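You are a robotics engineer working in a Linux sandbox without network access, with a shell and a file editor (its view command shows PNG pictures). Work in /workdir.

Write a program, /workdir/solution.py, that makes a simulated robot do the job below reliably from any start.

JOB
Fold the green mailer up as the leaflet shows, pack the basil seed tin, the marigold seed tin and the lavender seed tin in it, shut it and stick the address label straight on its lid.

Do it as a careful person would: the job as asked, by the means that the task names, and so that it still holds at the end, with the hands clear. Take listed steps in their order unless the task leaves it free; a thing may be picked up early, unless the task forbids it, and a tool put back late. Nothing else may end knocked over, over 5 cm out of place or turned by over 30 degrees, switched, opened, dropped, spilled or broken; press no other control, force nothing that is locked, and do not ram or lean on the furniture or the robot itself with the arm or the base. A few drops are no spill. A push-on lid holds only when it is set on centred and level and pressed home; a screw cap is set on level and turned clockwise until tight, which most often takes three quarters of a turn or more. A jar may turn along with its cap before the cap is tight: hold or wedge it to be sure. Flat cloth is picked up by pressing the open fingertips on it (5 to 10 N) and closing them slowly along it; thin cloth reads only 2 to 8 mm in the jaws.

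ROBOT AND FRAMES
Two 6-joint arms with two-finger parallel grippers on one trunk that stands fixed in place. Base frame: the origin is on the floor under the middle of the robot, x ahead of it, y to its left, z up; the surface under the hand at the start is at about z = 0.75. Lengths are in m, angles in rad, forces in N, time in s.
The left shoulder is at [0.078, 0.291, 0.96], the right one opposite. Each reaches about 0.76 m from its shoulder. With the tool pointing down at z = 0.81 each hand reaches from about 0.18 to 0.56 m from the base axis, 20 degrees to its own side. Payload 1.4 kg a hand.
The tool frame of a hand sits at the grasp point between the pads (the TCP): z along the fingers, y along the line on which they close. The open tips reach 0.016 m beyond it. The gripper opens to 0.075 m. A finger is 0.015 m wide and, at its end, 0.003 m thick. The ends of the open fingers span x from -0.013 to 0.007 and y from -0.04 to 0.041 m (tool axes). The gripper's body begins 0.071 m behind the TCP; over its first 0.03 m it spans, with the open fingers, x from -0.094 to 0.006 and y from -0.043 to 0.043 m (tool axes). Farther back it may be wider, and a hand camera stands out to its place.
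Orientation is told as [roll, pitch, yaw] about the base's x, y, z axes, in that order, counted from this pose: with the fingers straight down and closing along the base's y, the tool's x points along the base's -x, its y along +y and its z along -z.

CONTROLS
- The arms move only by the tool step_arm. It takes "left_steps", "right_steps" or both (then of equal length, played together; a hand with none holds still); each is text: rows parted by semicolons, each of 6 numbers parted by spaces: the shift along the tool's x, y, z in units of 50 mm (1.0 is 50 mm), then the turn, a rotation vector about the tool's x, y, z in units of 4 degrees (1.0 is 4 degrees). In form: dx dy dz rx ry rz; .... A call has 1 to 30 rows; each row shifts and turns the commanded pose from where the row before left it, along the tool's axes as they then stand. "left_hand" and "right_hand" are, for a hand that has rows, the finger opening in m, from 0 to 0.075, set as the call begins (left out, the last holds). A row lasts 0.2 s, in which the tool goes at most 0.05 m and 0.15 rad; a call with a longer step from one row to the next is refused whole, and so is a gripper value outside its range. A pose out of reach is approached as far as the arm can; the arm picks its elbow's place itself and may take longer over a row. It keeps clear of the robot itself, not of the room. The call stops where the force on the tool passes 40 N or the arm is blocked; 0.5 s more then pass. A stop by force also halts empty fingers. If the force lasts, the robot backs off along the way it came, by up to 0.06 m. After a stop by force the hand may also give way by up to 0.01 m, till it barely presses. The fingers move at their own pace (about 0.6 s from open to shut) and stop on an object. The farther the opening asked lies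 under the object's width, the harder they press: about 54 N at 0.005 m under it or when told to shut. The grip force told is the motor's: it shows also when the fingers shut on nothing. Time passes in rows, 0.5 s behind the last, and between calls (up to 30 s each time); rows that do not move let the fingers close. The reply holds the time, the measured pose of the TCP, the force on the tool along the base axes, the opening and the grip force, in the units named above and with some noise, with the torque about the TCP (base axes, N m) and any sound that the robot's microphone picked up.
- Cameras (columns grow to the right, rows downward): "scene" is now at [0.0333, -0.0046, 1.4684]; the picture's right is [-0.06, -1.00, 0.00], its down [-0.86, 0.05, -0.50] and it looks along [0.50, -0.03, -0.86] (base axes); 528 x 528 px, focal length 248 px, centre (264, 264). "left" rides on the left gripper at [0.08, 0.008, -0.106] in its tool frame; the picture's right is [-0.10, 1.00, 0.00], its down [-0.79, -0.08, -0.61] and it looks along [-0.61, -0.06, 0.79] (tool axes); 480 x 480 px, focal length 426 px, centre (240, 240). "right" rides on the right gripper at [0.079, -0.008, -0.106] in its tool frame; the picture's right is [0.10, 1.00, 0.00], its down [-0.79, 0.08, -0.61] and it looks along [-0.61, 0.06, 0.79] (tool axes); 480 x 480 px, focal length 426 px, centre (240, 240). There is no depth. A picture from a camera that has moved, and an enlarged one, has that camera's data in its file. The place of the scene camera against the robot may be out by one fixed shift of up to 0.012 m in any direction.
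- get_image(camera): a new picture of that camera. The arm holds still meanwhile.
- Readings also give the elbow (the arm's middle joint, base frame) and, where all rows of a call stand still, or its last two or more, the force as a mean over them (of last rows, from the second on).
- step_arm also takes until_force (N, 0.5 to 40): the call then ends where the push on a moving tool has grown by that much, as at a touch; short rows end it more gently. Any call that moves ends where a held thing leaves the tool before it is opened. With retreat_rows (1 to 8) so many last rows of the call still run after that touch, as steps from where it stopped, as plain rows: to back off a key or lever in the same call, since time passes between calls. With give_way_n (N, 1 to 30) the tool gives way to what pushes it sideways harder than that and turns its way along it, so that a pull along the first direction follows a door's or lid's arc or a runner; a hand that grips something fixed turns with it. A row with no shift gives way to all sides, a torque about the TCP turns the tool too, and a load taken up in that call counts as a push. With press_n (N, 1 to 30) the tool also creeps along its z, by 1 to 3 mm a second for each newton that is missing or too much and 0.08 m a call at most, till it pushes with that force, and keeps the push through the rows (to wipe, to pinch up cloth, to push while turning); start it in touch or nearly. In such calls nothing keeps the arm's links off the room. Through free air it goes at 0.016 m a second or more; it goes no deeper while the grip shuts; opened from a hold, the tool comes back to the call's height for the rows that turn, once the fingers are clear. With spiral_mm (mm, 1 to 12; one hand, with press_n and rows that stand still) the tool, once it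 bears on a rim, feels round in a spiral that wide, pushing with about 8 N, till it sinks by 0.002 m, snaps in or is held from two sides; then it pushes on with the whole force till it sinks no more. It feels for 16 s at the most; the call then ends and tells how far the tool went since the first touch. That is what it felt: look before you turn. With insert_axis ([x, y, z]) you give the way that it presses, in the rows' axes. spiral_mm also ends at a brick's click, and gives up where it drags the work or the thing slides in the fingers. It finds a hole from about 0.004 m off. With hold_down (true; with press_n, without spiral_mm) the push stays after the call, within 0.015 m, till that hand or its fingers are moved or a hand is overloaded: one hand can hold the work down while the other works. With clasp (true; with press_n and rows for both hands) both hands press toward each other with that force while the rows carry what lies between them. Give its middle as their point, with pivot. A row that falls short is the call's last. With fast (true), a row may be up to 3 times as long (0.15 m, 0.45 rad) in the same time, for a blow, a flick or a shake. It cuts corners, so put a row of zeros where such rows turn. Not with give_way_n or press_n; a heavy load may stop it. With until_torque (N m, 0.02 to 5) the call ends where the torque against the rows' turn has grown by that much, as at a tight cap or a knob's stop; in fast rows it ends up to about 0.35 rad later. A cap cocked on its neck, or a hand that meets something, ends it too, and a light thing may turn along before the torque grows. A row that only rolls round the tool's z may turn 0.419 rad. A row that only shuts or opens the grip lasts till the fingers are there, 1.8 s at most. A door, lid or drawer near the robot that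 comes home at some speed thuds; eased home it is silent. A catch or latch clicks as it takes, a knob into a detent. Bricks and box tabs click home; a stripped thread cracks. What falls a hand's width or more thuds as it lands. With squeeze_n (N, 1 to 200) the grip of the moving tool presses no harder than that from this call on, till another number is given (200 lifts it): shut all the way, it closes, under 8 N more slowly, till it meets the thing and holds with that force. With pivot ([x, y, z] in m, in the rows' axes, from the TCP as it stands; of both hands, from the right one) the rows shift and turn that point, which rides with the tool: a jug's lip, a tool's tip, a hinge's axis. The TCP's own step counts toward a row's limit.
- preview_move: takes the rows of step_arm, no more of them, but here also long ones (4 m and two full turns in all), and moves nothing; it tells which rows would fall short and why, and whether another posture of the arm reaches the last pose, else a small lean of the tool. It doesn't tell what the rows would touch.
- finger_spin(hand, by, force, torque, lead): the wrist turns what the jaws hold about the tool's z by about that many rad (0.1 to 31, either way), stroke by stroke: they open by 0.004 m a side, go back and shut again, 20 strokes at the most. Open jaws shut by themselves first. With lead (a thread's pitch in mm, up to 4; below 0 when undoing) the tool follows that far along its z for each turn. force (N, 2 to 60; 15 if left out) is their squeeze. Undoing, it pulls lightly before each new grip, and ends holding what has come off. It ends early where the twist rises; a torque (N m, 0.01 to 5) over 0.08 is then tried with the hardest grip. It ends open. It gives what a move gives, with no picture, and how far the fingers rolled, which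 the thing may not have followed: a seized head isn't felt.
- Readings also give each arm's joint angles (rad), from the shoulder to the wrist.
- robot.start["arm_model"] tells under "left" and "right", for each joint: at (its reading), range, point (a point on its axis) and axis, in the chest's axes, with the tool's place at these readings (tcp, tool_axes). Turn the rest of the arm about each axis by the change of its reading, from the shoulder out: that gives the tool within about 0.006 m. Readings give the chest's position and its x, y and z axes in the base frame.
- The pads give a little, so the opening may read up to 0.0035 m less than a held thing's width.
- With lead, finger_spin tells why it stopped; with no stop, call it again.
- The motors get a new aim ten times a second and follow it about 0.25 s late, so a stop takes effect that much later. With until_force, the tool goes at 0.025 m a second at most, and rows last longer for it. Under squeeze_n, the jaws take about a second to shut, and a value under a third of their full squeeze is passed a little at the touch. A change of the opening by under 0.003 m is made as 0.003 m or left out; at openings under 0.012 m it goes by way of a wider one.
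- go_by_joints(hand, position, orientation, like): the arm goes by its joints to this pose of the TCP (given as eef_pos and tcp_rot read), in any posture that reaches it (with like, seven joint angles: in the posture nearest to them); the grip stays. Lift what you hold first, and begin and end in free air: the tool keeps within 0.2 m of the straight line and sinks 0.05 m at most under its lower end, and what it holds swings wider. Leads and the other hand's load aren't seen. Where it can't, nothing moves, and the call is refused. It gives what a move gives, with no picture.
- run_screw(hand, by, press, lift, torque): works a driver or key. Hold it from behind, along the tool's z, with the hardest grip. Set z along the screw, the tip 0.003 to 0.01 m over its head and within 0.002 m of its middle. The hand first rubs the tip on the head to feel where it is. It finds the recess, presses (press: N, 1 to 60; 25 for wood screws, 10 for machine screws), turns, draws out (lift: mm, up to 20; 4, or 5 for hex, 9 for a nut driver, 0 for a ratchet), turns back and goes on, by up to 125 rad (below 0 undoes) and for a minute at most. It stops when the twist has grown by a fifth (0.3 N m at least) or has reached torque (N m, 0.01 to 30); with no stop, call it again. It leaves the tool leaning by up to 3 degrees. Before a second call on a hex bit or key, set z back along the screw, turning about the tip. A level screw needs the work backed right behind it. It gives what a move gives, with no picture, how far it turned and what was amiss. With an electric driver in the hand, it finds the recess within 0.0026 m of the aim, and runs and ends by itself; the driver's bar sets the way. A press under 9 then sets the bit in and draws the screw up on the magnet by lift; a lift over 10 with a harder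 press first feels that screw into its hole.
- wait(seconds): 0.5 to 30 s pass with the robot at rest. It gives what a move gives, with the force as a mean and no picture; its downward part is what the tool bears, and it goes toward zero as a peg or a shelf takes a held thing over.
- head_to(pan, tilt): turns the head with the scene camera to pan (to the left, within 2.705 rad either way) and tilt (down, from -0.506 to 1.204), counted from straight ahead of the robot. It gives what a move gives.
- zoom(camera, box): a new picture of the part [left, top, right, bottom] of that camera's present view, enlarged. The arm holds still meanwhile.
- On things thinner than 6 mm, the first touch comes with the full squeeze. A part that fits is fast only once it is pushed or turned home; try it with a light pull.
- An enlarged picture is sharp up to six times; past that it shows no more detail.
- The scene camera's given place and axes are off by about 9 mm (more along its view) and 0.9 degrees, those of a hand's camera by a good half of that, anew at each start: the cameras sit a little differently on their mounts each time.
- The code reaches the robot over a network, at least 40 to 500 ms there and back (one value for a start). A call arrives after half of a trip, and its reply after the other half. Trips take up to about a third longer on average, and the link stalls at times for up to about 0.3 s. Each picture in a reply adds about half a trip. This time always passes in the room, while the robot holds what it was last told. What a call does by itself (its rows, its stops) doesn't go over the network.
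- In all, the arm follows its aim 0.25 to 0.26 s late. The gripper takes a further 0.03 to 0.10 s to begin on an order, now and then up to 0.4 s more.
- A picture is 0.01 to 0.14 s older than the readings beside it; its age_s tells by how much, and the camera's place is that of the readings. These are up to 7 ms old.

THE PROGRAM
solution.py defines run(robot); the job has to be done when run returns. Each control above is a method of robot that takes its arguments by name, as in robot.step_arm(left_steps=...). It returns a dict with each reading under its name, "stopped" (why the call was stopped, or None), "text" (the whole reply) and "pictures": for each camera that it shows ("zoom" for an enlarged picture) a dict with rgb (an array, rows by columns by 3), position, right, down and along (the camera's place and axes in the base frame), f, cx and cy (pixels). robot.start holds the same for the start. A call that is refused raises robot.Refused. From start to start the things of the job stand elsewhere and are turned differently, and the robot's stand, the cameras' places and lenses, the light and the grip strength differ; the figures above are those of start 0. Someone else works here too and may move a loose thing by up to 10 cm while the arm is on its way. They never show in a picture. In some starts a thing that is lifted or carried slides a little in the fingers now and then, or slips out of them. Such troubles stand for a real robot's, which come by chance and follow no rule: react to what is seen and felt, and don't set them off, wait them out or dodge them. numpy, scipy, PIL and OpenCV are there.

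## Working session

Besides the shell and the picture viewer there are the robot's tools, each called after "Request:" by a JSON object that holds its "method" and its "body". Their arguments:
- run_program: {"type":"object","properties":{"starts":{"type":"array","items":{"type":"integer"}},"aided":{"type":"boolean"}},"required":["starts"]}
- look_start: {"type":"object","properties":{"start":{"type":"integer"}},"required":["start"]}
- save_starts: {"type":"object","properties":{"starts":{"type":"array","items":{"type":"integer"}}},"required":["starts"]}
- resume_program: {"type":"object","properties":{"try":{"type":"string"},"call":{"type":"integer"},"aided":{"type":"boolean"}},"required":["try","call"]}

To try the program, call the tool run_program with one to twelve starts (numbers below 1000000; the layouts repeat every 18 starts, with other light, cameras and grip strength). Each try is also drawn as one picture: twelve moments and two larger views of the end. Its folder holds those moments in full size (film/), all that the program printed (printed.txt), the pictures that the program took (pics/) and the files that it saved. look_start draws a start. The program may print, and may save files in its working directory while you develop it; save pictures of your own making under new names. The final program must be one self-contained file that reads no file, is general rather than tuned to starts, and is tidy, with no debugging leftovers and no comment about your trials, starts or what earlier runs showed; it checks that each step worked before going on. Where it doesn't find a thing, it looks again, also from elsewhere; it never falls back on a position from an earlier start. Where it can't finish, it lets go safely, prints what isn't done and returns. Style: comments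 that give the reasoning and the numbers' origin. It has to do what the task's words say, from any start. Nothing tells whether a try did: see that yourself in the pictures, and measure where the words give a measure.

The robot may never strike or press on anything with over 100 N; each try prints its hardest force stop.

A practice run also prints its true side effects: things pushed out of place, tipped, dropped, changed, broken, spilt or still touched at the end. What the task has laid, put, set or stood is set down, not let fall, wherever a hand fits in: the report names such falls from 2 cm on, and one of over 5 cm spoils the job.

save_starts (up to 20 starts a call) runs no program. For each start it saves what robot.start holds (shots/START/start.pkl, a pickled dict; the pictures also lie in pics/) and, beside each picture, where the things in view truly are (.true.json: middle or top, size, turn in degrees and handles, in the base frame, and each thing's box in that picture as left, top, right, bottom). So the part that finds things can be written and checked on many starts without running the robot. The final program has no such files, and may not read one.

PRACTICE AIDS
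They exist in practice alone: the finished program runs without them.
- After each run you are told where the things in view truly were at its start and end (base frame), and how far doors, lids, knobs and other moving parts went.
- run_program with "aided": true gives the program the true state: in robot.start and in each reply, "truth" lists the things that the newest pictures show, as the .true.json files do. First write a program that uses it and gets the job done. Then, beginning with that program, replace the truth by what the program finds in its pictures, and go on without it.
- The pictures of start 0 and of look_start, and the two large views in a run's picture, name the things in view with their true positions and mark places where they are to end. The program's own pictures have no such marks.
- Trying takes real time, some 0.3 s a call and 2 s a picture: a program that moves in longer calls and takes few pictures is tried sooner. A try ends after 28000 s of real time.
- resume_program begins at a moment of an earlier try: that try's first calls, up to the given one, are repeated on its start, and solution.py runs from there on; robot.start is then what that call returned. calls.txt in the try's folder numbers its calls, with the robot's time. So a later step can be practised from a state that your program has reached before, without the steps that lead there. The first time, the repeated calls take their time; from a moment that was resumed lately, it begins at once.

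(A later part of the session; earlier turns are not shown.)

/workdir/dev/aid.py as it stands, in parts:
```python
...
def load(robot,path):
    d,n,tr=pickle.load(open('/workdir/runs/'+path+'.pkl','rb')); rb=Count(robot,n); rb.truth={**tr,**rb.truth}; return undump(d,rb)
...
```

View /workdir/view/a.png

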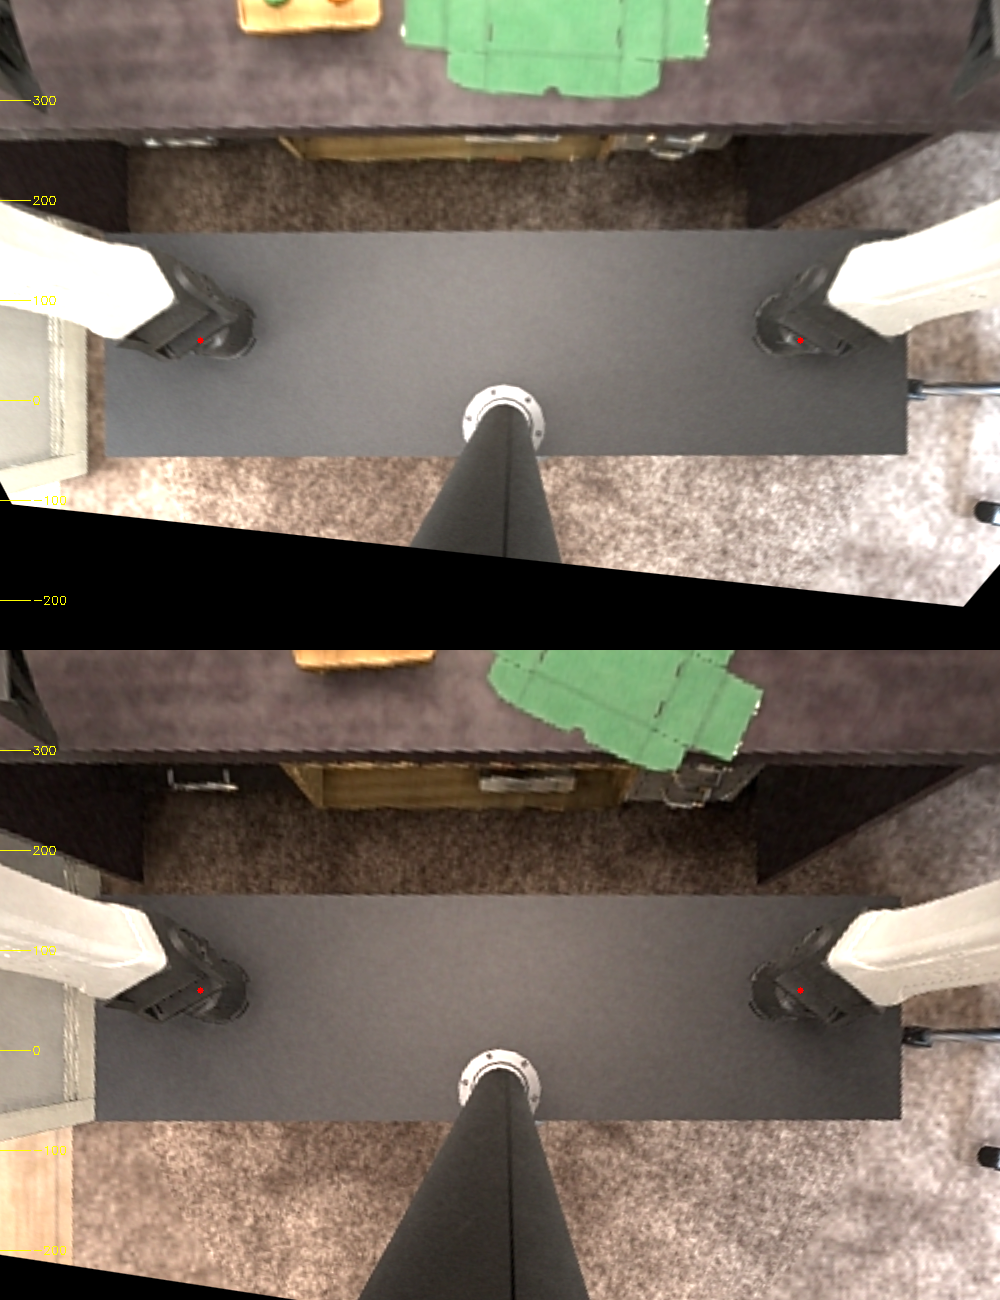

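```bash
cd /workdir && for r in 007 008 009 010 011 012 013 014; do echo "=== $r"; d=$(ls -d runs/${r}_*|head -1); awk '/^def run/{f=1} f' $d/solution.py | cut -c1-230 | head -16; grep -v '^ *File\|^ *\^' $d/printed.txt | cut -c1-170 | head -14; done
```

```text
=== 007
def run(robot):
    b=Bot(robot); b.box_from_truth(); T=b.T
    RL=Rz(-70)@Ry(-35); RR=Rz(90)@Rx(15)@Ry(-15)
    b.swing(left=T(-50,20,100,RL),right=T(50,-115,100,RR),grip={'left':0,'right':0}); b.resync('left'); b.resync('right')
    for z in (20,10,6,3,0,-3):
        b.go(left=T(-50,20,z,RL),right=T(50,-115,z,RR),hold=1); b.rep('z%g'%z,'left','right')
    b.go(left=T(-50,20,-20,RL),right=T(50,-115,1,RR)); b.rep('hold','left','right')
    b.save('s1')
    b.pic('right')
    for y in (-110,-105,-102,-99,-96):
        b.go(right=T(50,y,0,RR),ds=.005); b.rep('y%g'%y,'right')
    b.pic('right'); b.ang()
    for a in range(10,130,10):
        r=42 if a<40 else 35; b.go(right=T(50,-54-r*cosd(a),r*sind(a),RR),ds=.005); b.rep('a%g'%a,'right')
        if a%30==0: b.look(); b.ang()
    b.go(right=[T(50,-110,30,RR),T(50,-130,100,RR)])
z20 l p=[-49.5  15.9  20.4] err=[ 0.5 -4.1  0.3] rot=0.8 F=[-0.7 -0.7  0.7] w=0.0 r p=[  50.6 -117.7   19.6] err=[ 0.6 -2.7 -0.4] rot=0.4 F=[-0.6  0.6  0. ] w=0.0
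z10 l p=[-48.6  17.5  12.5] err=[ 1.4 -2.4  2.5] rot=0.4 F=[0.9 0.5 1.4] w=0.0 r p=[  49.7 -116.7    9.5] err=[-0.4 -1.7 -0.5] rot=0.2 F=[-0.9  0.6  0.7] w=0.0
z6 l p=[-48.3  18.2   9. ] err=[ 1.7 -1.8  3. ] rot=0.3 F=[ 0.3 -1.   0.8] w=0.0 r p=[  49.7 -116.2    5.7] err=[-0.4 -1.2 -0.2] rot=0.2 F=[ 0.3 -0.4  0.7] w=0.0
z3 l p=[-48.1  19.1   8. ] err=[ 1.9 -0.9  5. ] rot=0.3 F=[-0.2  0.2  2.4] w=0.0 r p=[  49.5 -115.7    2.5] err=[-0.6 -0.7 -0.5] rot=0.2 F=[0.6 0.3 1.6] w=0.0
z0 l p=[-47.9  18.9   7.6] err=[ 2.1 -1.   7.6] rot=0.1 F=[-0.2 -0.5  3.9] w=0.0 r p=[  49.  -115.2    2.1] err=[-1.  -0.2  2.1] rot=0.2 F=[ 0.2 -0.1  3.9] w=0.0
z-3 l p=[-47.   20.3   7.8] err=[ 3.   0.3 10.8] rot=0.4 F=[-0.9 -0.9  5.4] w=0.0 r p=[  48.9 -115.2    1.5] err=[-1.1 -0.2  4.5] rot=0.3 F=[0.1 0.5 6.2] w=0.0
hold l p=[-43.   24.9   6.2] err=[ 7.   5.  26.2] rot=1.9 F=[-3.5 -3.5 10.8] w=0.0 r p=[  48.7 -116.     2.9] err=[-1.3 -0.9  1.9] rot=0.3 F=[-0.2  0.2 -1. ] w=0.0
SAVED s1 call 10
y-110 r p=[  49.7 -113.4    1.8] err=[-0.3 -3.4  1.8] rot=0.3 F=[-0.9 -3.   2.5] w=0.0
y-105 r p=[  50.3 -111.9    1.9] err=[ 0.3 -6.9  1.9] rot=1.4 F=[-0.6 -3.1  1.5] w=0.0
y-102 r p=[  51.  -109.9    1.7] err=[ 1.  -7.9  1.7] rot=1.7 F=[ 0.5 -2.8  1.4] w=0.0
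y-99 r p=[  51.7 -107.5    1.5] err=[ 1.7 -8.4  1.5] rot=1.7 F=[ 0.1 -3.1  2. ] w=0.0
y-96 r p=[  52.6 -104.5    1.8] err=[ 2.6 -8.5  1.9] rot=1.8 F=[-0.1 -3.3  1.4] w=0.0
     {} [([0.467, -0.072, 0.751], -93.0, 0)]
=== 008
def run(robot):
    b=Bot(robot); b.box_from_truth(); T=b.T; data=[]
    def shot(tag,half,off):
        M=b.pose('right'); data.append(dict(tag=tag,T=M,pic=b.look((M@np.r_[off,1])[:3],half),w=b.r['right_gripper_width']))
    data.append(dict(tag='blank',pic=b.look(b.P(0,60,0),.23)))
    # tool pointing to the left, seen square-on by the scene camera
    p=np.array([.36,.0,.98]); v=p-b.cam['position']; v/=np.linalg.norm(v)
    z=np.array([0,1.,0]); z-=v*(v@z); z/=np.linalg.norm(z)
    for tag,R in(('side',np.c_[np.cross(v,z),v,z]),('side2',np.c_[np.cross(-v,z),-v,z]),('top',np.c_[v,np.cross(z,v),z]),('top2',np.c_[-v,np.cross(z,-v),z])):
        try: b.swing(right=T_(R,p),grip={'right':0})
        except Unreach as e: print(tag,e); continue
        b.grip('right',0); b.rep(tag,'right'); shot(tag,.2,[-.02,0,-.12]); shot(tag+'_tip',.07,[-.02,0,-.05])
        if tag.startswith('top'):
            b.grip('right',.075,5); shot(tag+'_open',.1,[-.02,0,-.06])
    pickle.dump(data,open('data.pkl','wb'))
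    # stiffness: press on the table and lean in all directions
side right [0.36 0.   0.98] e=0.0000 q=[ 0.41  0.76  1.93  1.99 -0.44  1.05]
side2 r p=[ -60.9 -107.3  227.5] err=[-0.3 -2.9 -2.4] rot=1.0 F=[-0.5  1.4  1.1] w=0.0
Traceback (most recent call last):
=== 009
def run(robot):
    b=Bot(robot); b.box_from_truth(); T=b.T; data=[]
    def shot(tag,half,off):
        M=b.pose('right'); data.append(dict(tag=tag,T=M,pic=b.look((M@np.r_[off,1])[:3],half),w=b.r['right_gripper_width']))
    data.append(dict(tag='blank',pic=b.look(b.P(0,60,0),.23)))
    # tool pointing to the left, seen square-on by the scene camera
    p=np.array([.36,.0,.98]); v=p-b.cam['position']; v/=np.linalg.norm(v)
    z=np.array([0,1.,0]); z-=v*(v@z); z/=np.linalg.norm(z)
    for tag,R in(('side',np.c_[np.cross(v,z),v,z]),('side2',np.c_[np.cross(-v,z),-v,z]),('top',np.c_[v,np.cross(z,v),z]),('top2',np.c_[-v,np.cross(z,-v),z])):
        try: b.swing(right=T_(R,p),grip={'right':0})
        except Unreach as e: print(tag,e); continue
        b.grip('right',0); b.rep(tag,'right'); shot(tag,.2,[-.02,0,-.12]); shot(tag+'_tip',.07,[-.02,0,-.05])
        if tag.startswith('top'):
            b.grip('right',.075,5); shot(tag+'_open',.1,[-.02,0,-.06])
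    pickle.dump(data,open('data.pkl','wb'))
    # stiffness: press on the table and lean in all directions
side right [0.36 0.   0.98] e=0.0000 q=[ 0.41  0.76  1.93  1.99 -0.44  1.05]
side2 r p=[ -61.8 -105.6  227.7] err=[-1.2 -1.2 -2.3] rot=0.9 F=[ 1.  -0.5  1.9] w=0.0
top r p=[ -61.1 -104.6  231.3] err=[-0.5 -0.2  1.4] rot=0.2 F=[-0.3  1.1 -1.7] w=0.0
top2 right [0.36 0.   0.98] e=0.0000 q=[ 0.34  0.64  2.36 -1.5   0.31  2.63]
(0, 0, -2) r p=[219.9 -92.2   0.7] err=[-0.2 -2.1  2.7] rot=0.5 F=[ 1.7 -1.4  9.7] w=0.0
(0, 0, -5) r p=[219.9 -92.2   0.5] err=[-0.1 -2.1  5.5] rot=0.5 F=[ 0.7 -4.1 12.2] w=0.0
(0, 0, -10) r p=[ 2.198e+02 -9.220e+01  1.000e-01] err=[-0.2 -2.  10.1] rot=0.5 F=[ 1.7 -6.1 20.1] w=0.0
(0, 0, -15) r p=[219.8 -92.2  -0.3] err=[-0.2 -2.1 14.8] rot=0.5 F=[ 0.7 -6.8 25.5] w=0.0
(8, 0, -15) r p=[ 2.223e+02 -9.210e+01 -1.000e-01] err=[-5.7 -2.  15. ] rot=1.8 F=[-0.5 -4.6 22.5] w=0.0
(16, 0, -15) r p=[ 2.231e+02 -9.200e+01  1.000e-01] err=[-12.9  -1.9  15.1] rot=3.7 F=[-1.2 -5.5 20.3] w=0.0
(-8, 0, -15) r p=[ 2.188e+02 -9.210e+01  1.000e-01] err=[ 6.8 -2.  15.1] rot=2.0 F=[ 2.8 -8.1 24.7] w=0.0
(-16, 0, -15) r p=[ 2.182e+02 -9.210e+01 -1.000e-01] err=[14.2 -2.  14.9] rot=3.4 F=[ 4.1 -7.9 25.3] w=0.0
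(0, 8, -15) r p=[ 2.21e+02 -9.17e+01 -1.00e-01] err=[ 1.  -9.6 14.9] rot=2.6 F=[ 0.8 -7.7 25.1] w=0.0
(0, -8, -15) r p=[219.6 -92.5   0.7] err=[-0.4  5.6 15.8] rot=1.5 F=[ 2.9 -3.3 16.6] w=0.0
=== 010
def run(robot):
    b=Bot(robot); b.box_from_truth(); T=b.T
    b.look()
    RL=Rz(-80)@Ry(-35); RR=Rz(90)@Rx(15)@Ry(-30)
    b.swing(left=T(-70,0,100,RL),right=T(60,-112,100,RR),grip={'left':0,'right':0}); b.resync('left'); b.resync('right')
    b.go(left=T(-70,0,20,RL),right=T(60,-112,20,RR),hold=2); b.rep('z','left','right')
    b.go(left=T(-70,0,7,RL),right=T(60,-112,3,RR),hold=2); b.rep('z','left','right')
    b.force('left',[0,0,-7]); b.rep('hold','left','right')
    b.save('s1')
    b.force('right',[0,0,-1]); b.rep('f','right')
    for y in (-108,-104,-101,-97,-93):
        b.go(right=T(60,y,3,RR),ds=.005); b.rep('y%g'%y,'right')
    b.pic('right'); b.force('right',[0,0,0])
    for a in (5,10,15,20,30,40,50,60,70,80,90,100,110,120):
        r=40 if a<40 else 35; b.go(right=T(60,-54-r*cosd(a),3+r*sind(a),RR),ds=.005); b.rep('a%g'%a,'right')
        if a%60==0: b.look()
z l p=[-69.5  -1.9  21. ] err=[ 0.5 -1.9  1. ] rot=0.2 F=[-0.8 -0.6  0.8] w=0.0 r p=[  61.9 -113.4   18.8] err=[ 1.9 -1.4 -1.1] rot=0.7 F=[-0.3 -0.3  0.2] w=0.0 {} ([0.0,
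z l p=[-69.9  -2.5   8.3] err=[ 0.1 -2.5  1.3] rot=0.5 F=[-0.2  0.5  1.9] w=0.0 r p=[  62.6 -115.4    2.8] err=[ 2.6 -3.4 -0.1] rot=1.1 F=[ 1.1 -0.3  4.7] w=0.0 {} ([0.0,
hold l p=[-70.9  -4.    5. ] err=[-0.9 -4.  -2.1] rot=0.9 F=[-1.4  0.2  9.2] w=0.0 r p=[  62.5 -115.4    2.8] err=[ 2.5 -3.4 -0.1] rot=1.1 F=[0.8 0.3 4.6] w=0.0 {} ([0.0,
SAVED s1 call 7
f r p=[  62.3 -115.6    2.6] err=[ 2.3 -3.6 -0.3] rot=1.0 F=[0.1 0.6 6. ] w=0.0 {} ([0.0, 0.0, 1.0], -93.0, 0)
y-108 r p=[  63.  -114.8    2.5] err=[ 3.  -6.8 -0.5] rot=1.5 F=[-0.3 -3.6  3.1] w=0.0 {} ([0.0, 0.0, 1.0], -93.0, 0)
y-104 r p=[  63.2 -114.6    2.5] err=[  3.1 -10.5  -0.5] rot=2.2 F=[-0.3 -3.6  2.2] w=0.0 {} ([0.0, 0.0, 1.0], -93.0, 0)
y-101 r p=[  63.3 -113.7    2.8] err=[  3.3 -12.7  -0.2] rot=2.5 F=[-0.1 -3.2  3. ] w=0.0 {} ([0.0, 0.0, 1.0], -93.0, 0)
y-97 r p=[  63.6 -112.2    2.7] err=[  3.6 -15.1  -0.3] rot=3.0 F=[-0.2 -3.6  2.1] w=0.0 {} ([0.0, 0.0, 1.0], -93.0, 0)
y-93 r p=[  64.1 -109.2    2.7] err=[  4.1 -16.1  -0.2] rot=3.2 F=[ 0.4 -3.7  2.8] w=0.0 {} ([0.0, 0.0, 1.0], -93.0, 0)
a5 r p=[  62.9 -105.1    4.5] err=[  2.9 -11.3  -1.9] rot=2.6 F=[ 0.2  1.5 -0.7] w=0.0 {'front wall': 0.8} ([0.0, 0.0, 1.0], -93.0, 0)
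a10 r p=[  61.1 -100.2    7.9] err=[ 1.1 -6.7 -2. ] rot=1.8 F=[ 0.  -0.4 -1.3] w=0.0 {} ([0.0, 0.0, 1.0], -93.0, 0)
a15 r p=[ 60.4 -97.3  11.2] err=[ 0.3 -4.7 -2.1] rot=1.2 F=[-0.1  0.4 -0.8] w=0.0 {} ([0.0, 0.0, 1.0], -93.0, 0)
a20 r p=[ 60.2 -94.   14.5] err=[ 0.2 -2.4 -2.1] rot=0.9 F=[-0.6 -0.3 -1.5] w=0.0 {} ([0.0, 0.0, 1.0], -93.0, 0)
=== 011
def run(robot):
    b=Bot(robot,'/workdir/runs/010_start3/s1.pkl'); T=b.T
    RL=Rz(-80)@Ry(-35); RR=Rz(90)@Rx(15)@Ry(-30)
    b.go(right=[T(60,-112,12,RR),T(60,-107,12,RR)],hold=2); b.rep('up','right')
    b.go(right=T(60,-107,3,RR),ds=.004,hold=2); b.rep('dn','right')
    for F in ([0,2,-.5],[0,4,-.5],[0,5,0]):
        b.force('right',F); b.rep(F,'right')
    b.pic('right')
    for a in (2,4,6,9,12,15,20):
        r=51; b.go(right=T(60,-54-r*cosd(a),3+r*sind(a),RR),ds=.005); b.rep('a%g'%a,'right')
    b.pic('right')
    b.force('right',[0,0,0]);
    for a in (20,30,40,50,60,70,80,90,100,110,120):
        r=45 if a<40 else 38; b.go(right=T(60,-54-r*cosd(a),3+r*sind(a),RR),ds=.005); b.rep('a%g'%a,'right')
        if a%60==0: b.look()
    b.go(right=[T(60,-110,30,RR),T(60,-130,100,RR)])
up r p=[  63.7 -110.1    8.5] err=[ 3.6 -3.1 -3.4] rot=0.9 F=[ 0.  -0.6  0.6] w=0.0 {} ([0.0, 0.0, 1.0], -93.0, 0)
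dn r p=[  61.8 -106.5    3.3] err=[1.8 0.6 0.3] rot=0.3 F=[-0.3 -0.5  0.9] w=0.0 {} ([0.0, 0.0, 1.0], -93.0, 0)
[0, 2, -0.5] r p=[  61.8 -105.2    3.7] err=[1.8 1.9 0.7] rot=0.5 F=[ 0.5 -3.5 -0.3] w=0.0 {} ([0.0, 0.0, 1.0], -93.0, 0)
[0, 4, -0.5] r p=[ 58.5 -92.    4.8] err=[-1.6 15.   1.9] rot=3.0 F=[-0.9 -1.7 -0.4] w=0.0 {} ([-0.0, 8.0, 1.0], -88.0, 0)
[0, 5, 0] r p=[ 58.2 -85.3   5.3] err=[-1.8 21.8  2.4] rot=4.5 F=[-0.4 -0.7  0.4] w=0.0 {} ([-1.0, 12.0, 1.0], -86.0, 0)
a2 r p=[ 55.8 -67.4  10.2] err=[-4.2 37.7  5.5] rot=7.6 F=[-0.1  0.7  0. ] w=0.0 {} ([-1.0, 12.0, 1.0], -85.0, 0)
a4 r p=[ 54.8 -62.1  12.5] err=[-5.3 42.8  6. ] rot=8.9 F=[-0.2 -0.  -1.6] w=0.0 {} ([-1.0, 12.0, 1.0], -85.0, 0)
a6 r p=[ 54.5 -61.6  13.4] err=[-5.5 43.2  5.1] rot=8.9 F=[-0.8 -0.  -1.7] w=0.0 {} ([-1.0, 12.0, 1.0], -85.0, 0)
a9 r p=[ 54.1 -60.5  15.5] err=[-5.9 43.9  4.6] rot=9.2 F=[-0.9 -0.1 -1.3] w=0.0 {} ([-1.0, 12.0, 1.0], -85.0, 0)
a12 r p=[ 54.3 -61.1  18. ] err=[-5.7 42.9  4.5] rot=9.2 F=[-0.9  0.1 -1. ] w=0.0 {} ([-1.0, 12.0, 1.0], -85.0, 0)
a15 r p=[ 54.7 -61.8  20.3] err=[-5.3 41.5  4.1] rot=9.0 F=[-0.3 -0.5 -0.8] w=0.0 {} ([-1.0, 12.0, 1.0], -85.0, 0)
a20 r p=[ 54.4 -60.6  23.6] err=[-5.6 41.4  3.2] rot=9.1 F=[-0.3  0.2 -0.9] w=0.0 {} ([-1.0, 12.0, 1.0], -85.0, 0)
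a20 r p=[ 60.4 -97.2  17.8] err=[ 0.3 -0.9 -0.6] rot=0.4 F=[ 0.4 -3.   1.2] w=0.0 {} ([-1.0, 12.0, 1.0], -85.0, 0)
a30 r p=[ 61.7 -94.4  22.7] err=[ 1.6 -1.4 -2.7] rot=0.5 F=[-0.1  0.6 -0.9] w=0.0 {} ([-1.0, 12.0, 1.0], -85.0, 0)
=== 012
def run(robot):
    b=Bot(robot); b.box_from_truth(); T=b.T
    b.look()
    RL=Rz(-90)@Ry(-38); RR=Rz(90)@Rx(15)@Ry(-35)
    b.swing(left=T(-70,10,100,RL),right=T(45,-108,100,RR),grip={'left':.075,'right':0}); b.resync('left'); b.resync('right')
    b.go(left=T(-70,10,20,RL),right=T(45,-108,20,RR),hold=2); b.rep('z','left','right')
    b.go(left=T(-70,10,7,RL),right=T(45,-108,7,RR),hold=2); b.rep('z','left','right')
    b.force('left',[0,0,-9]); b.rep('hold','left','right')
    b.save('s1')
    b.go(right=T(45,-107,3,RR),ds=.004,hold=2); b.rep('dn','right')
    for F in ([0,2,-.5],[0,3,-.5]):
        b.force('right',F); b.rep(F,'right')
    b.pic('right')
    for a in (2,4,6,9,12,15,20):
        r=51; b.go(right=T(45,-54-r*cosd(a),3+r*sind(a),RR),ds=.005); b.rep('a%g'%a,'right')
    b.pic('right')
z l p=[-70.4   8.6  20.7] err=[-0.4 -1.4  0.7] rot=0.4 F=[ 0.  -0.5  0.9] w=74.9 r p=[  47.5 -110.3   18.7] err=[ 2.5 -2.2 -1.3] rot=0.8 F=[-0.4 -0.4  0.8] w=0.0 {} ([0.0
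z l p=[-70.    9.4   9.3] err=[-0.  -0.6  2.2] rot=0.3 F=[0.6 0.4 1.3] w=74.9 r p=[  46.9 -109.8    4.7] err=[ 1.9 -1.8 -2.3] rot=0.7 F=[-0.3 -0.4  0.7] w=0.0 {} ([0.0, 0
hold l p=[-71.1   7.4   4.9] err=[-1.1 -2.6 -2.1] rot=0.8 F=[-0.2 -0.7 10.4] w=74.9 r p=[  46.9 -109.8    4.5] err=[ 1.9 -1.8 -2.5] rot=0.7 F=[ 0.1 -0.1  0.7] w=0.0 {} ([
SAVED s1 call 7
dn r p=[  47.  -108.4    3.2] err=[ 1.9 -1.4  0.2] rot=0.4 F=[ 0.3 -1.9  3.2] w=0.0 {} ([0.0, 0.0, 1.0], -93.0, 0)
[0, 2, -0.5] r p=[  46.8 -105.4    3.8] err=[1.8 1.7 0.8] rot=0.6 F=[ 1.9 -3.9  1. ] w=0.0 {} ([0.0, 0.0, 1.0], -93.0, 0)
[0, 3, -0.5] r p=[  47.2 -104.2    4.1] err=[2.2 2.8 1.1] rot=0.7 F=[ 1.1 -3.6  0.2] w=0.0 {} ([0.0, 0.0, 1.0], -93.0, 0)
a2 r p=[  48.5 -100.     5.5] err=[3.5 5.1 0.7] rot=1.3 F=[-0.8 -3.3  0.1] w=0.0 {} ([2.0, 3.0, 1.0], -91.0, 0)
a4 r p=[ 44.3 -83.9   7.6] err=[-0.7 21.1  1.1] rot=4.4 F=[-0.   0.4 -1.2] w=0.0 {} ([2.0, 3.0, 1.0], -91.0, 0)
a6 r p=[ 44.2 -83.4   8.5] err=[-0.8 21.4  0.2] rot=4.6 F=[-0.4 -0.4 -1.4] w=0.0 {} ([2.0, 3.0, 1.0], -91.0, 0)
a9 r p=[ 43.4 -81.6  11.9] err=[-1.7 22.8  0.9] rot=5.1 F=[-1.4 -0.3 -1. ] w=0.0 {} ([2.0, 3.0, 1.0], -91.0, 0)
a12 r p=[ 43.5 -81.3  12.8] err=[-1.5 22.6 -0.8] rot=5.2 F=[-0.3  0.7 -1.7] w=0.0 {} ([2.0, 4.0, 1.0], -91.0, 0)
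a15 r p=[ 43.4 -81.1  15.9] err=[-1.6 22.3 -0.2] rot=5.3 F=[-0.2 -0.7 -1.1] w=0.0 {} ([2.0, 4.0, 1.0], -91.0, 0)
a20 r p=[ 42.8 -79.3  19.9] err=[-2.3 22.7 -0.5] rot=5.3 F=[-0.1  0.4 -0.8] w=0.0 {} ([2.0, 4.0, 1.0], -91.0, 0)
=== 013
def run(robot):
    b=Bot(robot); b.box_from_truth(); T=b.T
    b.look()
    RL=Rz(-90)@Ry(-20)
    b.swing(left=T(-70,0,100,RL),right=T(200,0,100,Rx(9)),grip={'left':.06,'right':0}); b.resync('left'); b.resync('right')
    b.go(left=T(-70,0,20,RL),hold=2); b.go(left=T(-70,0,5,RL),hold=2)
    b.force('left',[0,0,-10]); b.rep('hold','left')
    b.save('s1'); b.pic('right')
    for name,R,off,w in(('V1_9',Rx(9),(0,2,0),0),('V1_0',Rx(0),(0,2,0),0),('V1_25',Rx(25),(0,0,0),0),('V2',Rz(-90),(6,0,0),0),('V3_8',Rx(8),(0,-20,0),.04),('V3_30',Rx(30),(0,-21,0),.04),('V4',Rx(62),(0,-21,0),.04)):
        O=T_(np.eye(3),-np.array(off)/1000); b.box_from_truth()
        G=lambda x,z:T(x,0,z,R)@O
        try: b.swing(right=G(194,60),grip={'right':w})
        except Unreach as e: print(name,e); continue
        b.go(right=G(193,12),hold=2); b.go(right=G(193,0),ds=.004,hold=2)
        def rep(t):
            p=(inv(b.B)@b.pose('right')@inv(O))[:3,3]*1000
hold l p=[-70.8  -2.6   3.7] err=[-0.8 -2.6 -1.3] rot=0.7 F=[ 1.4 -0.3 13.5] w=59.8 {} ([0.0, 0.0, 1.0], -93.0, 0)
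SAVED s1 call 7
V1_9 down [193.1   0.7   0.4] [0.4 0.4 0.5] {}
V1_9 push [189.3   0.6  -0. ] [ 3.  -0.6  0.4] {}
V1_9 2 [189.1  -0.8   1.3] [ 2.3 -0.2 -0.7] {}
V1_9 4 [189.3  -2.7   1.9] [ 1.6  1.2 -0.9] {}
V1_9 6 [189.1  -2.6   2.1] [ 2.8  0.8 -0.4] {}
V1_9 9 [176.1  -2.9   7.2] [ 0.6  0.4 -1. ] {}
V1_9 12 [175.7  -3.5  10.1] [ 0.2 -0.1 -1.3] {}
V1_9 16 [175.7  -4.5  13.1] [ 0.4  0.7 -0.9] {}
V1_9 off [206.7   3.2  58.2] [ 0.  -0.3 -0.8] {}
V1_0 down [191.4   0.4   0.9] [-0.8  0.9  1.1] {}
V1_0 push [189.    1.3   0.5] [ 2.7 -0.8  1.6] {}
V1_0 2 [188.5  -1.    2.3] [ 1.1 -0.5  1.1] {}
=== 014
def run(robot):
    b=Bot(robot); b.box_from_truth(); T=b.T
    b.look()
    RL=Rz(-90)@Ry(-33)
    R=Rx(22)@Rz(90)@Rx(-30); O=T_(np.eye(3),[0,-.021,0])
    G=lambda y,z:T(55,y,z,R)@O
    b.swing(left=T(-68,0,100,RL),right=G(-108,100),grip={'left':.07,'right':.04}); b.resync('left'); b.resync('right')
    b.go(left=T(-68,0,20,RL),hold=2); b.go(left=T(-68,0,5,RL),hold=2)
    b.force('left',[0,0,-11]); b.rep('hold','left')
    b.save('s1'); b.look(); 
    def rep(t):
        p=(inv(b.B)@b.pose('right')@inv(O))[:3,3]*1000
        print(t,np.round(p,1),np.round(inv(b.B)[:3,:3]@b.r['right_ft_force'],1),{t['name'][13:]:t['now'] for t in b.r.get('truth',[]) if 'now' in t and abs(t['now'])>.5},[(t['centre'],t['yaw'],t['tilt']) for t in b.r.get('truth',[
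    b.go(right=G(-108,14),hold=2); b.go(right=G(-108,2),ds=.004,hold=2); rep('down')
    b.force('right',[0,2.5,0]); rep('push')
    def arc(a):
hold l p=[-68.6  -2.6   3.9] err=[-0.5 -2.6 -1.1] rot=0.6 F=[ 0.8  0.4 13.6] w=69.8 {} ([0.0, 0.0, 1.0], -93.0, 0)
SAVED s1 call 7
down [  58.8 -113.1    1.8] [ 2.1 -3.9  7.5] {} [([0.461, -0.066, 0.751], -93.0, 0)]
push [ 50.2 -92.4  14.1] [-0.6 -0.1 -0.3] {} [([0.461, -0.066, 0.751], -93.0, 0)]
4 [ 50.4 -89.2  16. ] [-0.5 -0.5 -1.2] {} [([0.461, -0.066, 0.751], -93.0, 0)]
8 [ 50.7 -87.8  19.4] [-0.3 -0.8 -1.1] {} [([0.461, -0.066, 0.751], -93.0, 0)]
12 [ 51.3 -87.6  22.2] [ 0.1 -0.5 -1.5] {} [([0.461, -0.066, 0.751], -93.0, 0)]
18 [ 51.1 -85.4  26.8] [-1.4 -0.6 -1.5] {} [([0.461, -0.066, 0.751], -93.0, 0)]
24 [ 51.2 -82.9  32. ] [ 0.  -0.1 -1.6] {} [([0.461, -0.066, 0.751], -93.0, 0)]
30 [ 51.5 -80.6  35.9] [-0.4 -0.4 -1.2] {} [([0.461, -0.066, 0.751], -93.0, 0)]
top 45 [ 55.1 -87.2  32.9] [ 0.4 -0.4 -1.6] {} [([0.461, -0.066, 0.751], -93.0, 0)]
back 20 [  55.4 -102.3   17. ] [0.4 0.3 0.8] {} [([0.461, -0.066, 0.751], -93.0, 0)]
top 70 [ 56.1 -70.1  40. ] [ 0.3 -0.7 -0.4] {} [([0.461, -0.066, 0.751], -93.0, 0)]
back 20 [  56.7 -102.9   17.1] [1.1 1.3 0.2] {} [([0.461, -0.066, 0.751], -93.0, 0)]
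```

```bash
cd /workdir && python3 - <<'E'
import cv2,json,numpy as np
outs=[]
for s in(9,4,13,11,5,8):
    im=cv2.imread(f'shots/{s}/pics/000_scene.png'); c=json.load(open(f'shots/{s}/pics/000_scene.json'))
    xs=np.arange(750,100,-2.); ys=np.arange(560,-640,-2.)
    P=np.stack(np.broadcast_arrays(xs[:,None],ys[None],750.),-1)/1000-np.array(c['position'])
    z=P@c['along']; u=c['cx']+c['f']*(P@c['right'])/z; v=c['cy']+c['f']*(P@c['down'])/z
    o=cv2.remap(im,u.astype('f'),v.astype('f'),cv2.INTER_LINEAR); o=cv2.convertScaleAbs(o,alpha=1.5)
    for x in range(200,750,100): cv2.line(o,(0,(750-x)//2),(30,(750-x)//2),(0,255,255)); cv2.putText(o,str(x),(32,(758-x)//2),0,.4,(0,255,255))
    cv2.putText(o,str(s),(280,20),0,.7,(0,0,255),2)
    outs.append(o)
cv2.imwrite('view/a.png',np.vstack([np.hstack(outs[i:i+2]) for i in(0,2,4)]))
E
```

```text
(no output)
```

View /workdir/view/a.png

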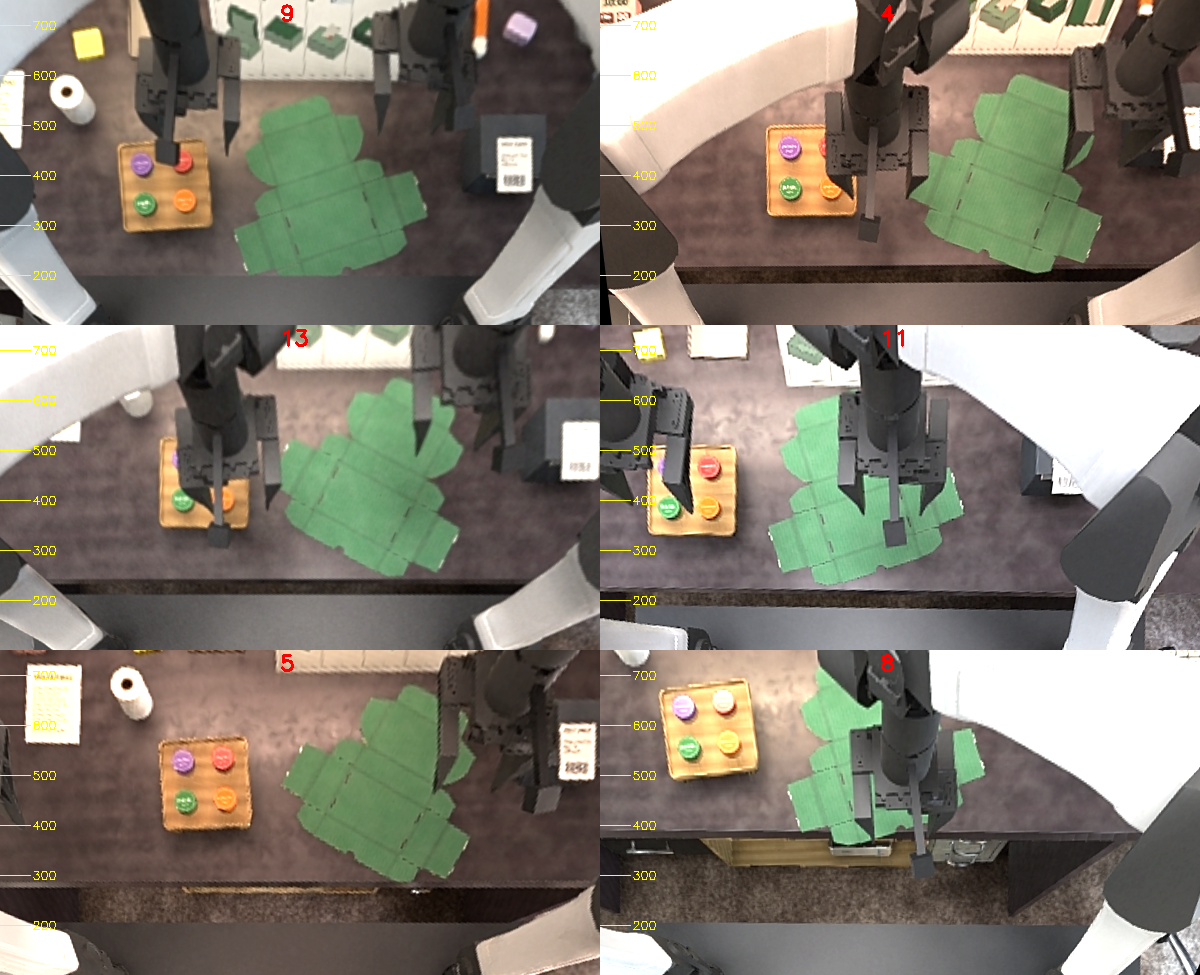

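```bash
cd /workdir && awk '/^def run/{f=1} f' runs/013_start3/solution.py | tail -8 | cut -c1-260; cat runs/013_start3/printed.txt | cut -c1-120 | tail -55; for r in 015 016 017 018; do d=$(ls -d runs/${r}_*|head -1); echo == $d; awk '/^def run/{f=1} f' $d/solution.py | cut -c1-200 | head -12; done
```

```text
        def rep(t):
            p=(inv(b.B)@b.pose('right')@inv(O))[:3,3]*1000
            print(name,t,np.round(p,1),np.round(inv(b.B)[:3,:3]@b.r['right_ft_force'],1),{t['name'][13:]:t['now'] for t in b.r.get('truth',[]) if 'now' in t and abs(t['now'])>.5})
        b.pic('right'); rep('down')
        b.force('right',[-3,0,0]); rep('push')
        for z in (2,4,6,9,12,16):
            b.go(right=G(193,z),ds=.002); rep(z)
        b.force('right',[0,0,0]); b.go(right=[G(205,20),G(205,60)]); rep('off')
V1_0 down [191.4   0.4   0.9] [-0.8  0.9  1.1] {}
V1_0 push [189.    1.3   0.5] [ 2.7 -0.8  1.6] {}
V1_0 2 [188.5  -1.    2.3] [ 1.1 -0.5  1.1] {}
V1_0 4 [175.1  -2.4   3.4] [ 1.  -0.2 -1.1] {}
V1_0 6 [175.2  -2.3   3.6] [-0.2  0.9 -1.1] {}
V1_0 9 [174.9  -1.8   6.2] [-0.3  1.4 -1.4] {}
V1_0 12 [175.1  -3.4   8.3] [ 0.2 -0.3 -0.6] {}
V1_0 16 [175.3  -4.   12.2] [ 0.1 -0.1 -1.5] {}
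V1_0 off [206.7   2.6  59.3] [ 0.4  0.7 -0.9] {}
V1_25 down [193.    0.6   0.3] [ 0.5 -0.2  1.4] {}
V1_25 push [190.2  -1.7   0.3] [ 2.9 -1.5  2.1] {}
V1_25 2 [190.2  -1.1   1.3] [3.3 0.5 0. ] {}
V1_25 4 [190.1  -1.1   1.7] [ 3.9  0.2 -0.8] {}
V1_25 6 [178.3  -3.3   6.6] [ 0.6  0.8 -1.1] {}
V1_25 9 [178.1  -5.2   7.9] [-0.5 -0.5 -1.6] {}
V1_25 12 [178.   -5.   12.1] [-0.1 -0.3 -1.3] {}
V1_25 16 [178.2  -5.5  15.1] [ 1.3 -0.2 -0.5] {}
V1_25 off [208.7   1.6  58.7] [0.2 0.1 0.4] {}
V2 down [193.8   1.    0.1] [-0.   0.2  0.9] {}
V2 push [190.   1.  -0.] [ 3.3 -0.3  1.4] {}
V2 2 [189.9  -2.5   0.6] [ 2.1  0.7 -1.5] {}
V2 4 [189.7  -3.7   2.2] [ 3.6  0.9 -1.5] {}
V2 6 [175.8  -4.3   5. ] [ 0.  -0.4 -1.7] {}
V2 9 [175.5  -4.    8.3] [-0.3  0.1 -0.9] {}
V2 12 [175.8  -3.7  12.8] [-0.9  0.2 -1.1] {}
V2 16 [175.4  -4.2  15.1] [-0.4 -0.  -1.5] {}
V2 off [207.2   3.   60.6] [-0.6  0.2 -1.4] {}
V3_8 down [192.6   1.2   1.4] [-0.2 -0.2  0.7] {}
V3_8 push [188.5   1.5   0.7] [ 3.  -0.2 -0.3] {}
V3_8 2 [188.4   1.5   1.4] [ 2.7  1.6 -0.2] {}
V3_8 4 [188.4   1.4   1.6] [ 2.9  2.1 -1.1] {}
V3_8 6 [188.5   1.5   2.4] [ 2.6  0.8 -2. ] {}
V3_8 9 [188.6   0.9   5.4] [ 1.8  1.2 -1.6] {'right wall top': 0.6, 'right outer wall': 1.6}
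V3_8 12 [176.2  -2.4   8.6] [-0.1  0.8 -0.3] {'right wall top': 0.6, 'right outer wall': 0.7}
V3_8 16 [176.4  -3.1  12. ] [-0.3  0.9 -0.7] {'right wall top': 0.6, 'right outer wall': 0.7}
V3_8 off [206.8   4.   58.1] [ 0.2 -0.5 -1.8] {'right wall top': 0.6, 'right outer wall': 0.7}
V3_30 down [192.5   1.2  -0. ] [ 0.5 -0.7  1.1] {'right wall top': 0.6, 'right outer wall': 0.7}
V3_30 push [189.7  -0.9  -0. ] [ 1.6 -0.3  1. ] {'right wall top': 0.6, 'right outer wall': 0.7}
V3_30 2 [190.   -0.7   0.8] [ 1.6  0.7 -0.5] {'right wall top': 0.6, 'right outer wall': 0.7}
V3_30 4 [189.8  -0.5   2.2] [ 2.9 -0.8 -1.5] {'right wall top': 0.6, 'right outer wall': 1.2}
V3_30 6 [189.7  -0.5   2.6] [ 2.5  0.8 -1.6] {'right wall top': 0.6, 'right outer wall': 1.3}
V3_30 9 [189.9  -0.6   5.1] [ 1.7  0.8 -1. ] {'right inner wall': 0.7, 'right wall top': 0.9, 'right outer wall': 2.5}
V3_30 12 [189.4  -0.2   9.1] [ 2.6  0.3 -1. ] {'right inner wall': 1.8, 'right wall top': 2.1, 'right outer wall': 3.6}
V3_30 16 [189.1  -0.4  12.5] [ 1.9  0.6 -1.9] {'right inner wall': 2.7, 'right wall top': 3.1, 'right outer wall': 4.6}
V3_30 off [207.7   4.   57.8] [-1.1  0.4 -0.5] {'right inner wall': 1.0, 'right wall top': 0.9}
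STOP stopped in row 4 (right hand): the arm was blocked (forearm on something outside); the commanded pose is now the me
V4 down [194.3   3.2  22.8] [-0.6 -1.8  2.6] {'right inner wall': 1.0, 'right wall top': 0.9}
V4 push [190.9   4.8  25.6] [ 0.6 -0.4  2.8] {'right inner wall': 1.0, 'right wall top': 0.9}
V4 2 [190.4   4.9  26.7] [1.6 0.3 1.8] {'right inner wall': 1.0, 'right wall top': 0.9}
V4 4 [190.4   4.9  27. ] [0.6 0.4 2.1] {'right inner wall': 1.0, 'right wall top': 0.9}
V4 6 [190.4   4.9  27.2] [0.8 0.  0.7] {'right inner wall': 1.0, 'right wall top': 0.9}
V4 9 [190.4   5.   27.6] [0.8 0.8 0. ] {'right inner wall': 1.0, 'right wall top': 0.9}
V4 12 [190.2   5.   27.8] [ 1.   2.  -0.1] {'right inner wall': 1.0, 'right wall top': 0.9}
V4 16 [190.    5.   28.1] [ 0.4  0.3 -0.6] {'right inner wall': 1.0, 'right wall top': 0.9}
V4 off [204.   -6.   60.3] [ 0.4 -0.5 -1.4] {'right inner wall': 1.0, 'right wall top': 0.9}
== runs/015_start16
def run(robot):
    st=robot.start; K={h:Kin(st['arm_model'][h],np.array(st['chest position'])) for h in('left','right')}
    rng=np.random.default_rng(1); log=[]; r=st
    for pi,(x,y,z,R) in enumerate(((.42,.16,.86,Rx(-25)),(.30,.2,.86,Rz(-70)@Ry(-25)),(.50,.15,.88,Rz(-60)@Rx(-30)))):
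        cmd={};q0={};qc={}
        for h,sg in(('left',1),('right',-1)):
            M=np.diag([1,sg,1.]); T=T_(M@R@M@R0,[x,y*sg,z]); q0[h],e=K[h].ik(T,qof(r,h)); print(h,e)
            r=robot.go_by_joints(hand=h,position=list(T[:3,3]),orientation=list(R2rpy(T[:3,:3]))); cmd[h]=T; qc[h]=q0[h].copy()
        def rec(kind):
            log.append(dict(kind=kind,p=pi,t=r['t'],**{h:dict(c=qc[h].copy(),m=K[h].ik(meas(r,h),qof(r,h),lim=False)[0],j=qof(r,h),F=np.r_[r[h+'_ft_force'],r[h+'_wrist_torque']]) for h in K}))
        rec('start')
        for i in range(36):
== runs/016_start16
def run(robot):
    st=robot.start; K={h:Kin(st['arm_model'][h],np.array(st['chest position'])) for h in('left','right')}
    rng=np.random.default_rng(1); log=[]; r=st
    for pi,(x,y,z,R) in enumerate(((.42,.16,.86,Rx(-25)),(.30,.2,.86,Rz(-70)@Ry(-25)),(.52,.15,.86,Rz(-10)@Ry(-20)))):
        cmd={};q0={};qc={}
        for h,sg in(('left',1),('right',-1)):
            M=np.diag([1,sg,1.]); T=T_(M@R@M@R0,[x,y*sg,z]); q0[h],e=K[h].ik(T,qof(r,h)); print(h,e)
            r=robot.go_by_joints(hand=h,position=list(T[:3,3]),orientation=list(R2rpy(T[:3,:3]))); cmd[h]=T; qc[h]=q0[h].copy()
        def rec(kind):
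            log.append(dict(kind=kind,p=pi,t=r['t'],**{h:dict(c=qc[h].copy(),m=K[h].ik(meas(r,h),qof(r,h),lim=False)[0],j=qof(r,h),F=np.r_[r[h+'_ft_force'],r[h+'_wrist_torque']]) for h in K}))
        rec('start')
        for i in range(36):
== runs/017_start3
def run(robot):
    b=Bot(robot); b.box_from_truth(); T=b.T
    b.look()
    RL=Rz(-90)@Ry(-33)
    O=T_(np.eye(3),[0,-.025,0])
    G=lambda y,z,t=10,l=0:T(62,y,z,Rx(l)@Rz(90)@Rx(-t))@O
    b.swing(left=T(-68,10,100,RL),right=G(-112,100),grip={'left':.07,'right':.05}); b.resync('left'); b.resync('right')
    b.go(left=T(-68,10,20,RL),hold=2); b.go(left=T(-68,10,5,RL),hold=2)
    b.force('left',[0,0,-11]); b.rep('hold','left')
    b.save('s1'); b.look(); 
    def rep(t):
        p=(inv(b.B)@b.pose('right')@inv(O))[:3,3]*1000
== runs/018_start3
def run(robot):
    b=Bot(robot); b.box_from_truth(); T=b.T
    b.look()
    RL=Rz(-90)@Ry(-10)
    O=T_(np.eye(3),[0,-.021,0])
    G=lambda y,z,t=35,l=22:T(55,y,z,Rx(l)@Rz(90)@Rx(-t))@O
    b.swing(left=T(0,10,100,RL),right=T(200,-100,150,Rz(60)),grip={'left':.07,'right':.04}); b.resync('left'); b.resync('right')
    b.go(left=T(0,10,20,RL),hold=2); b.go(left=T(0,10,5,RL),hold=2)
    b.force('left',[0,0,-5]); b.rep('hold','left')
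    b.go(left=T(0,-85,5,RL),ds=.01,hold=2); b.rep('drag','left')
    b.force('left',[0,0,0]); b.go(left=T(0,-80,40,RL),hold=2); b.look(); b.ang(); b.box_from_truth()
    RL=Rz(-90)@Ry(-33)
```

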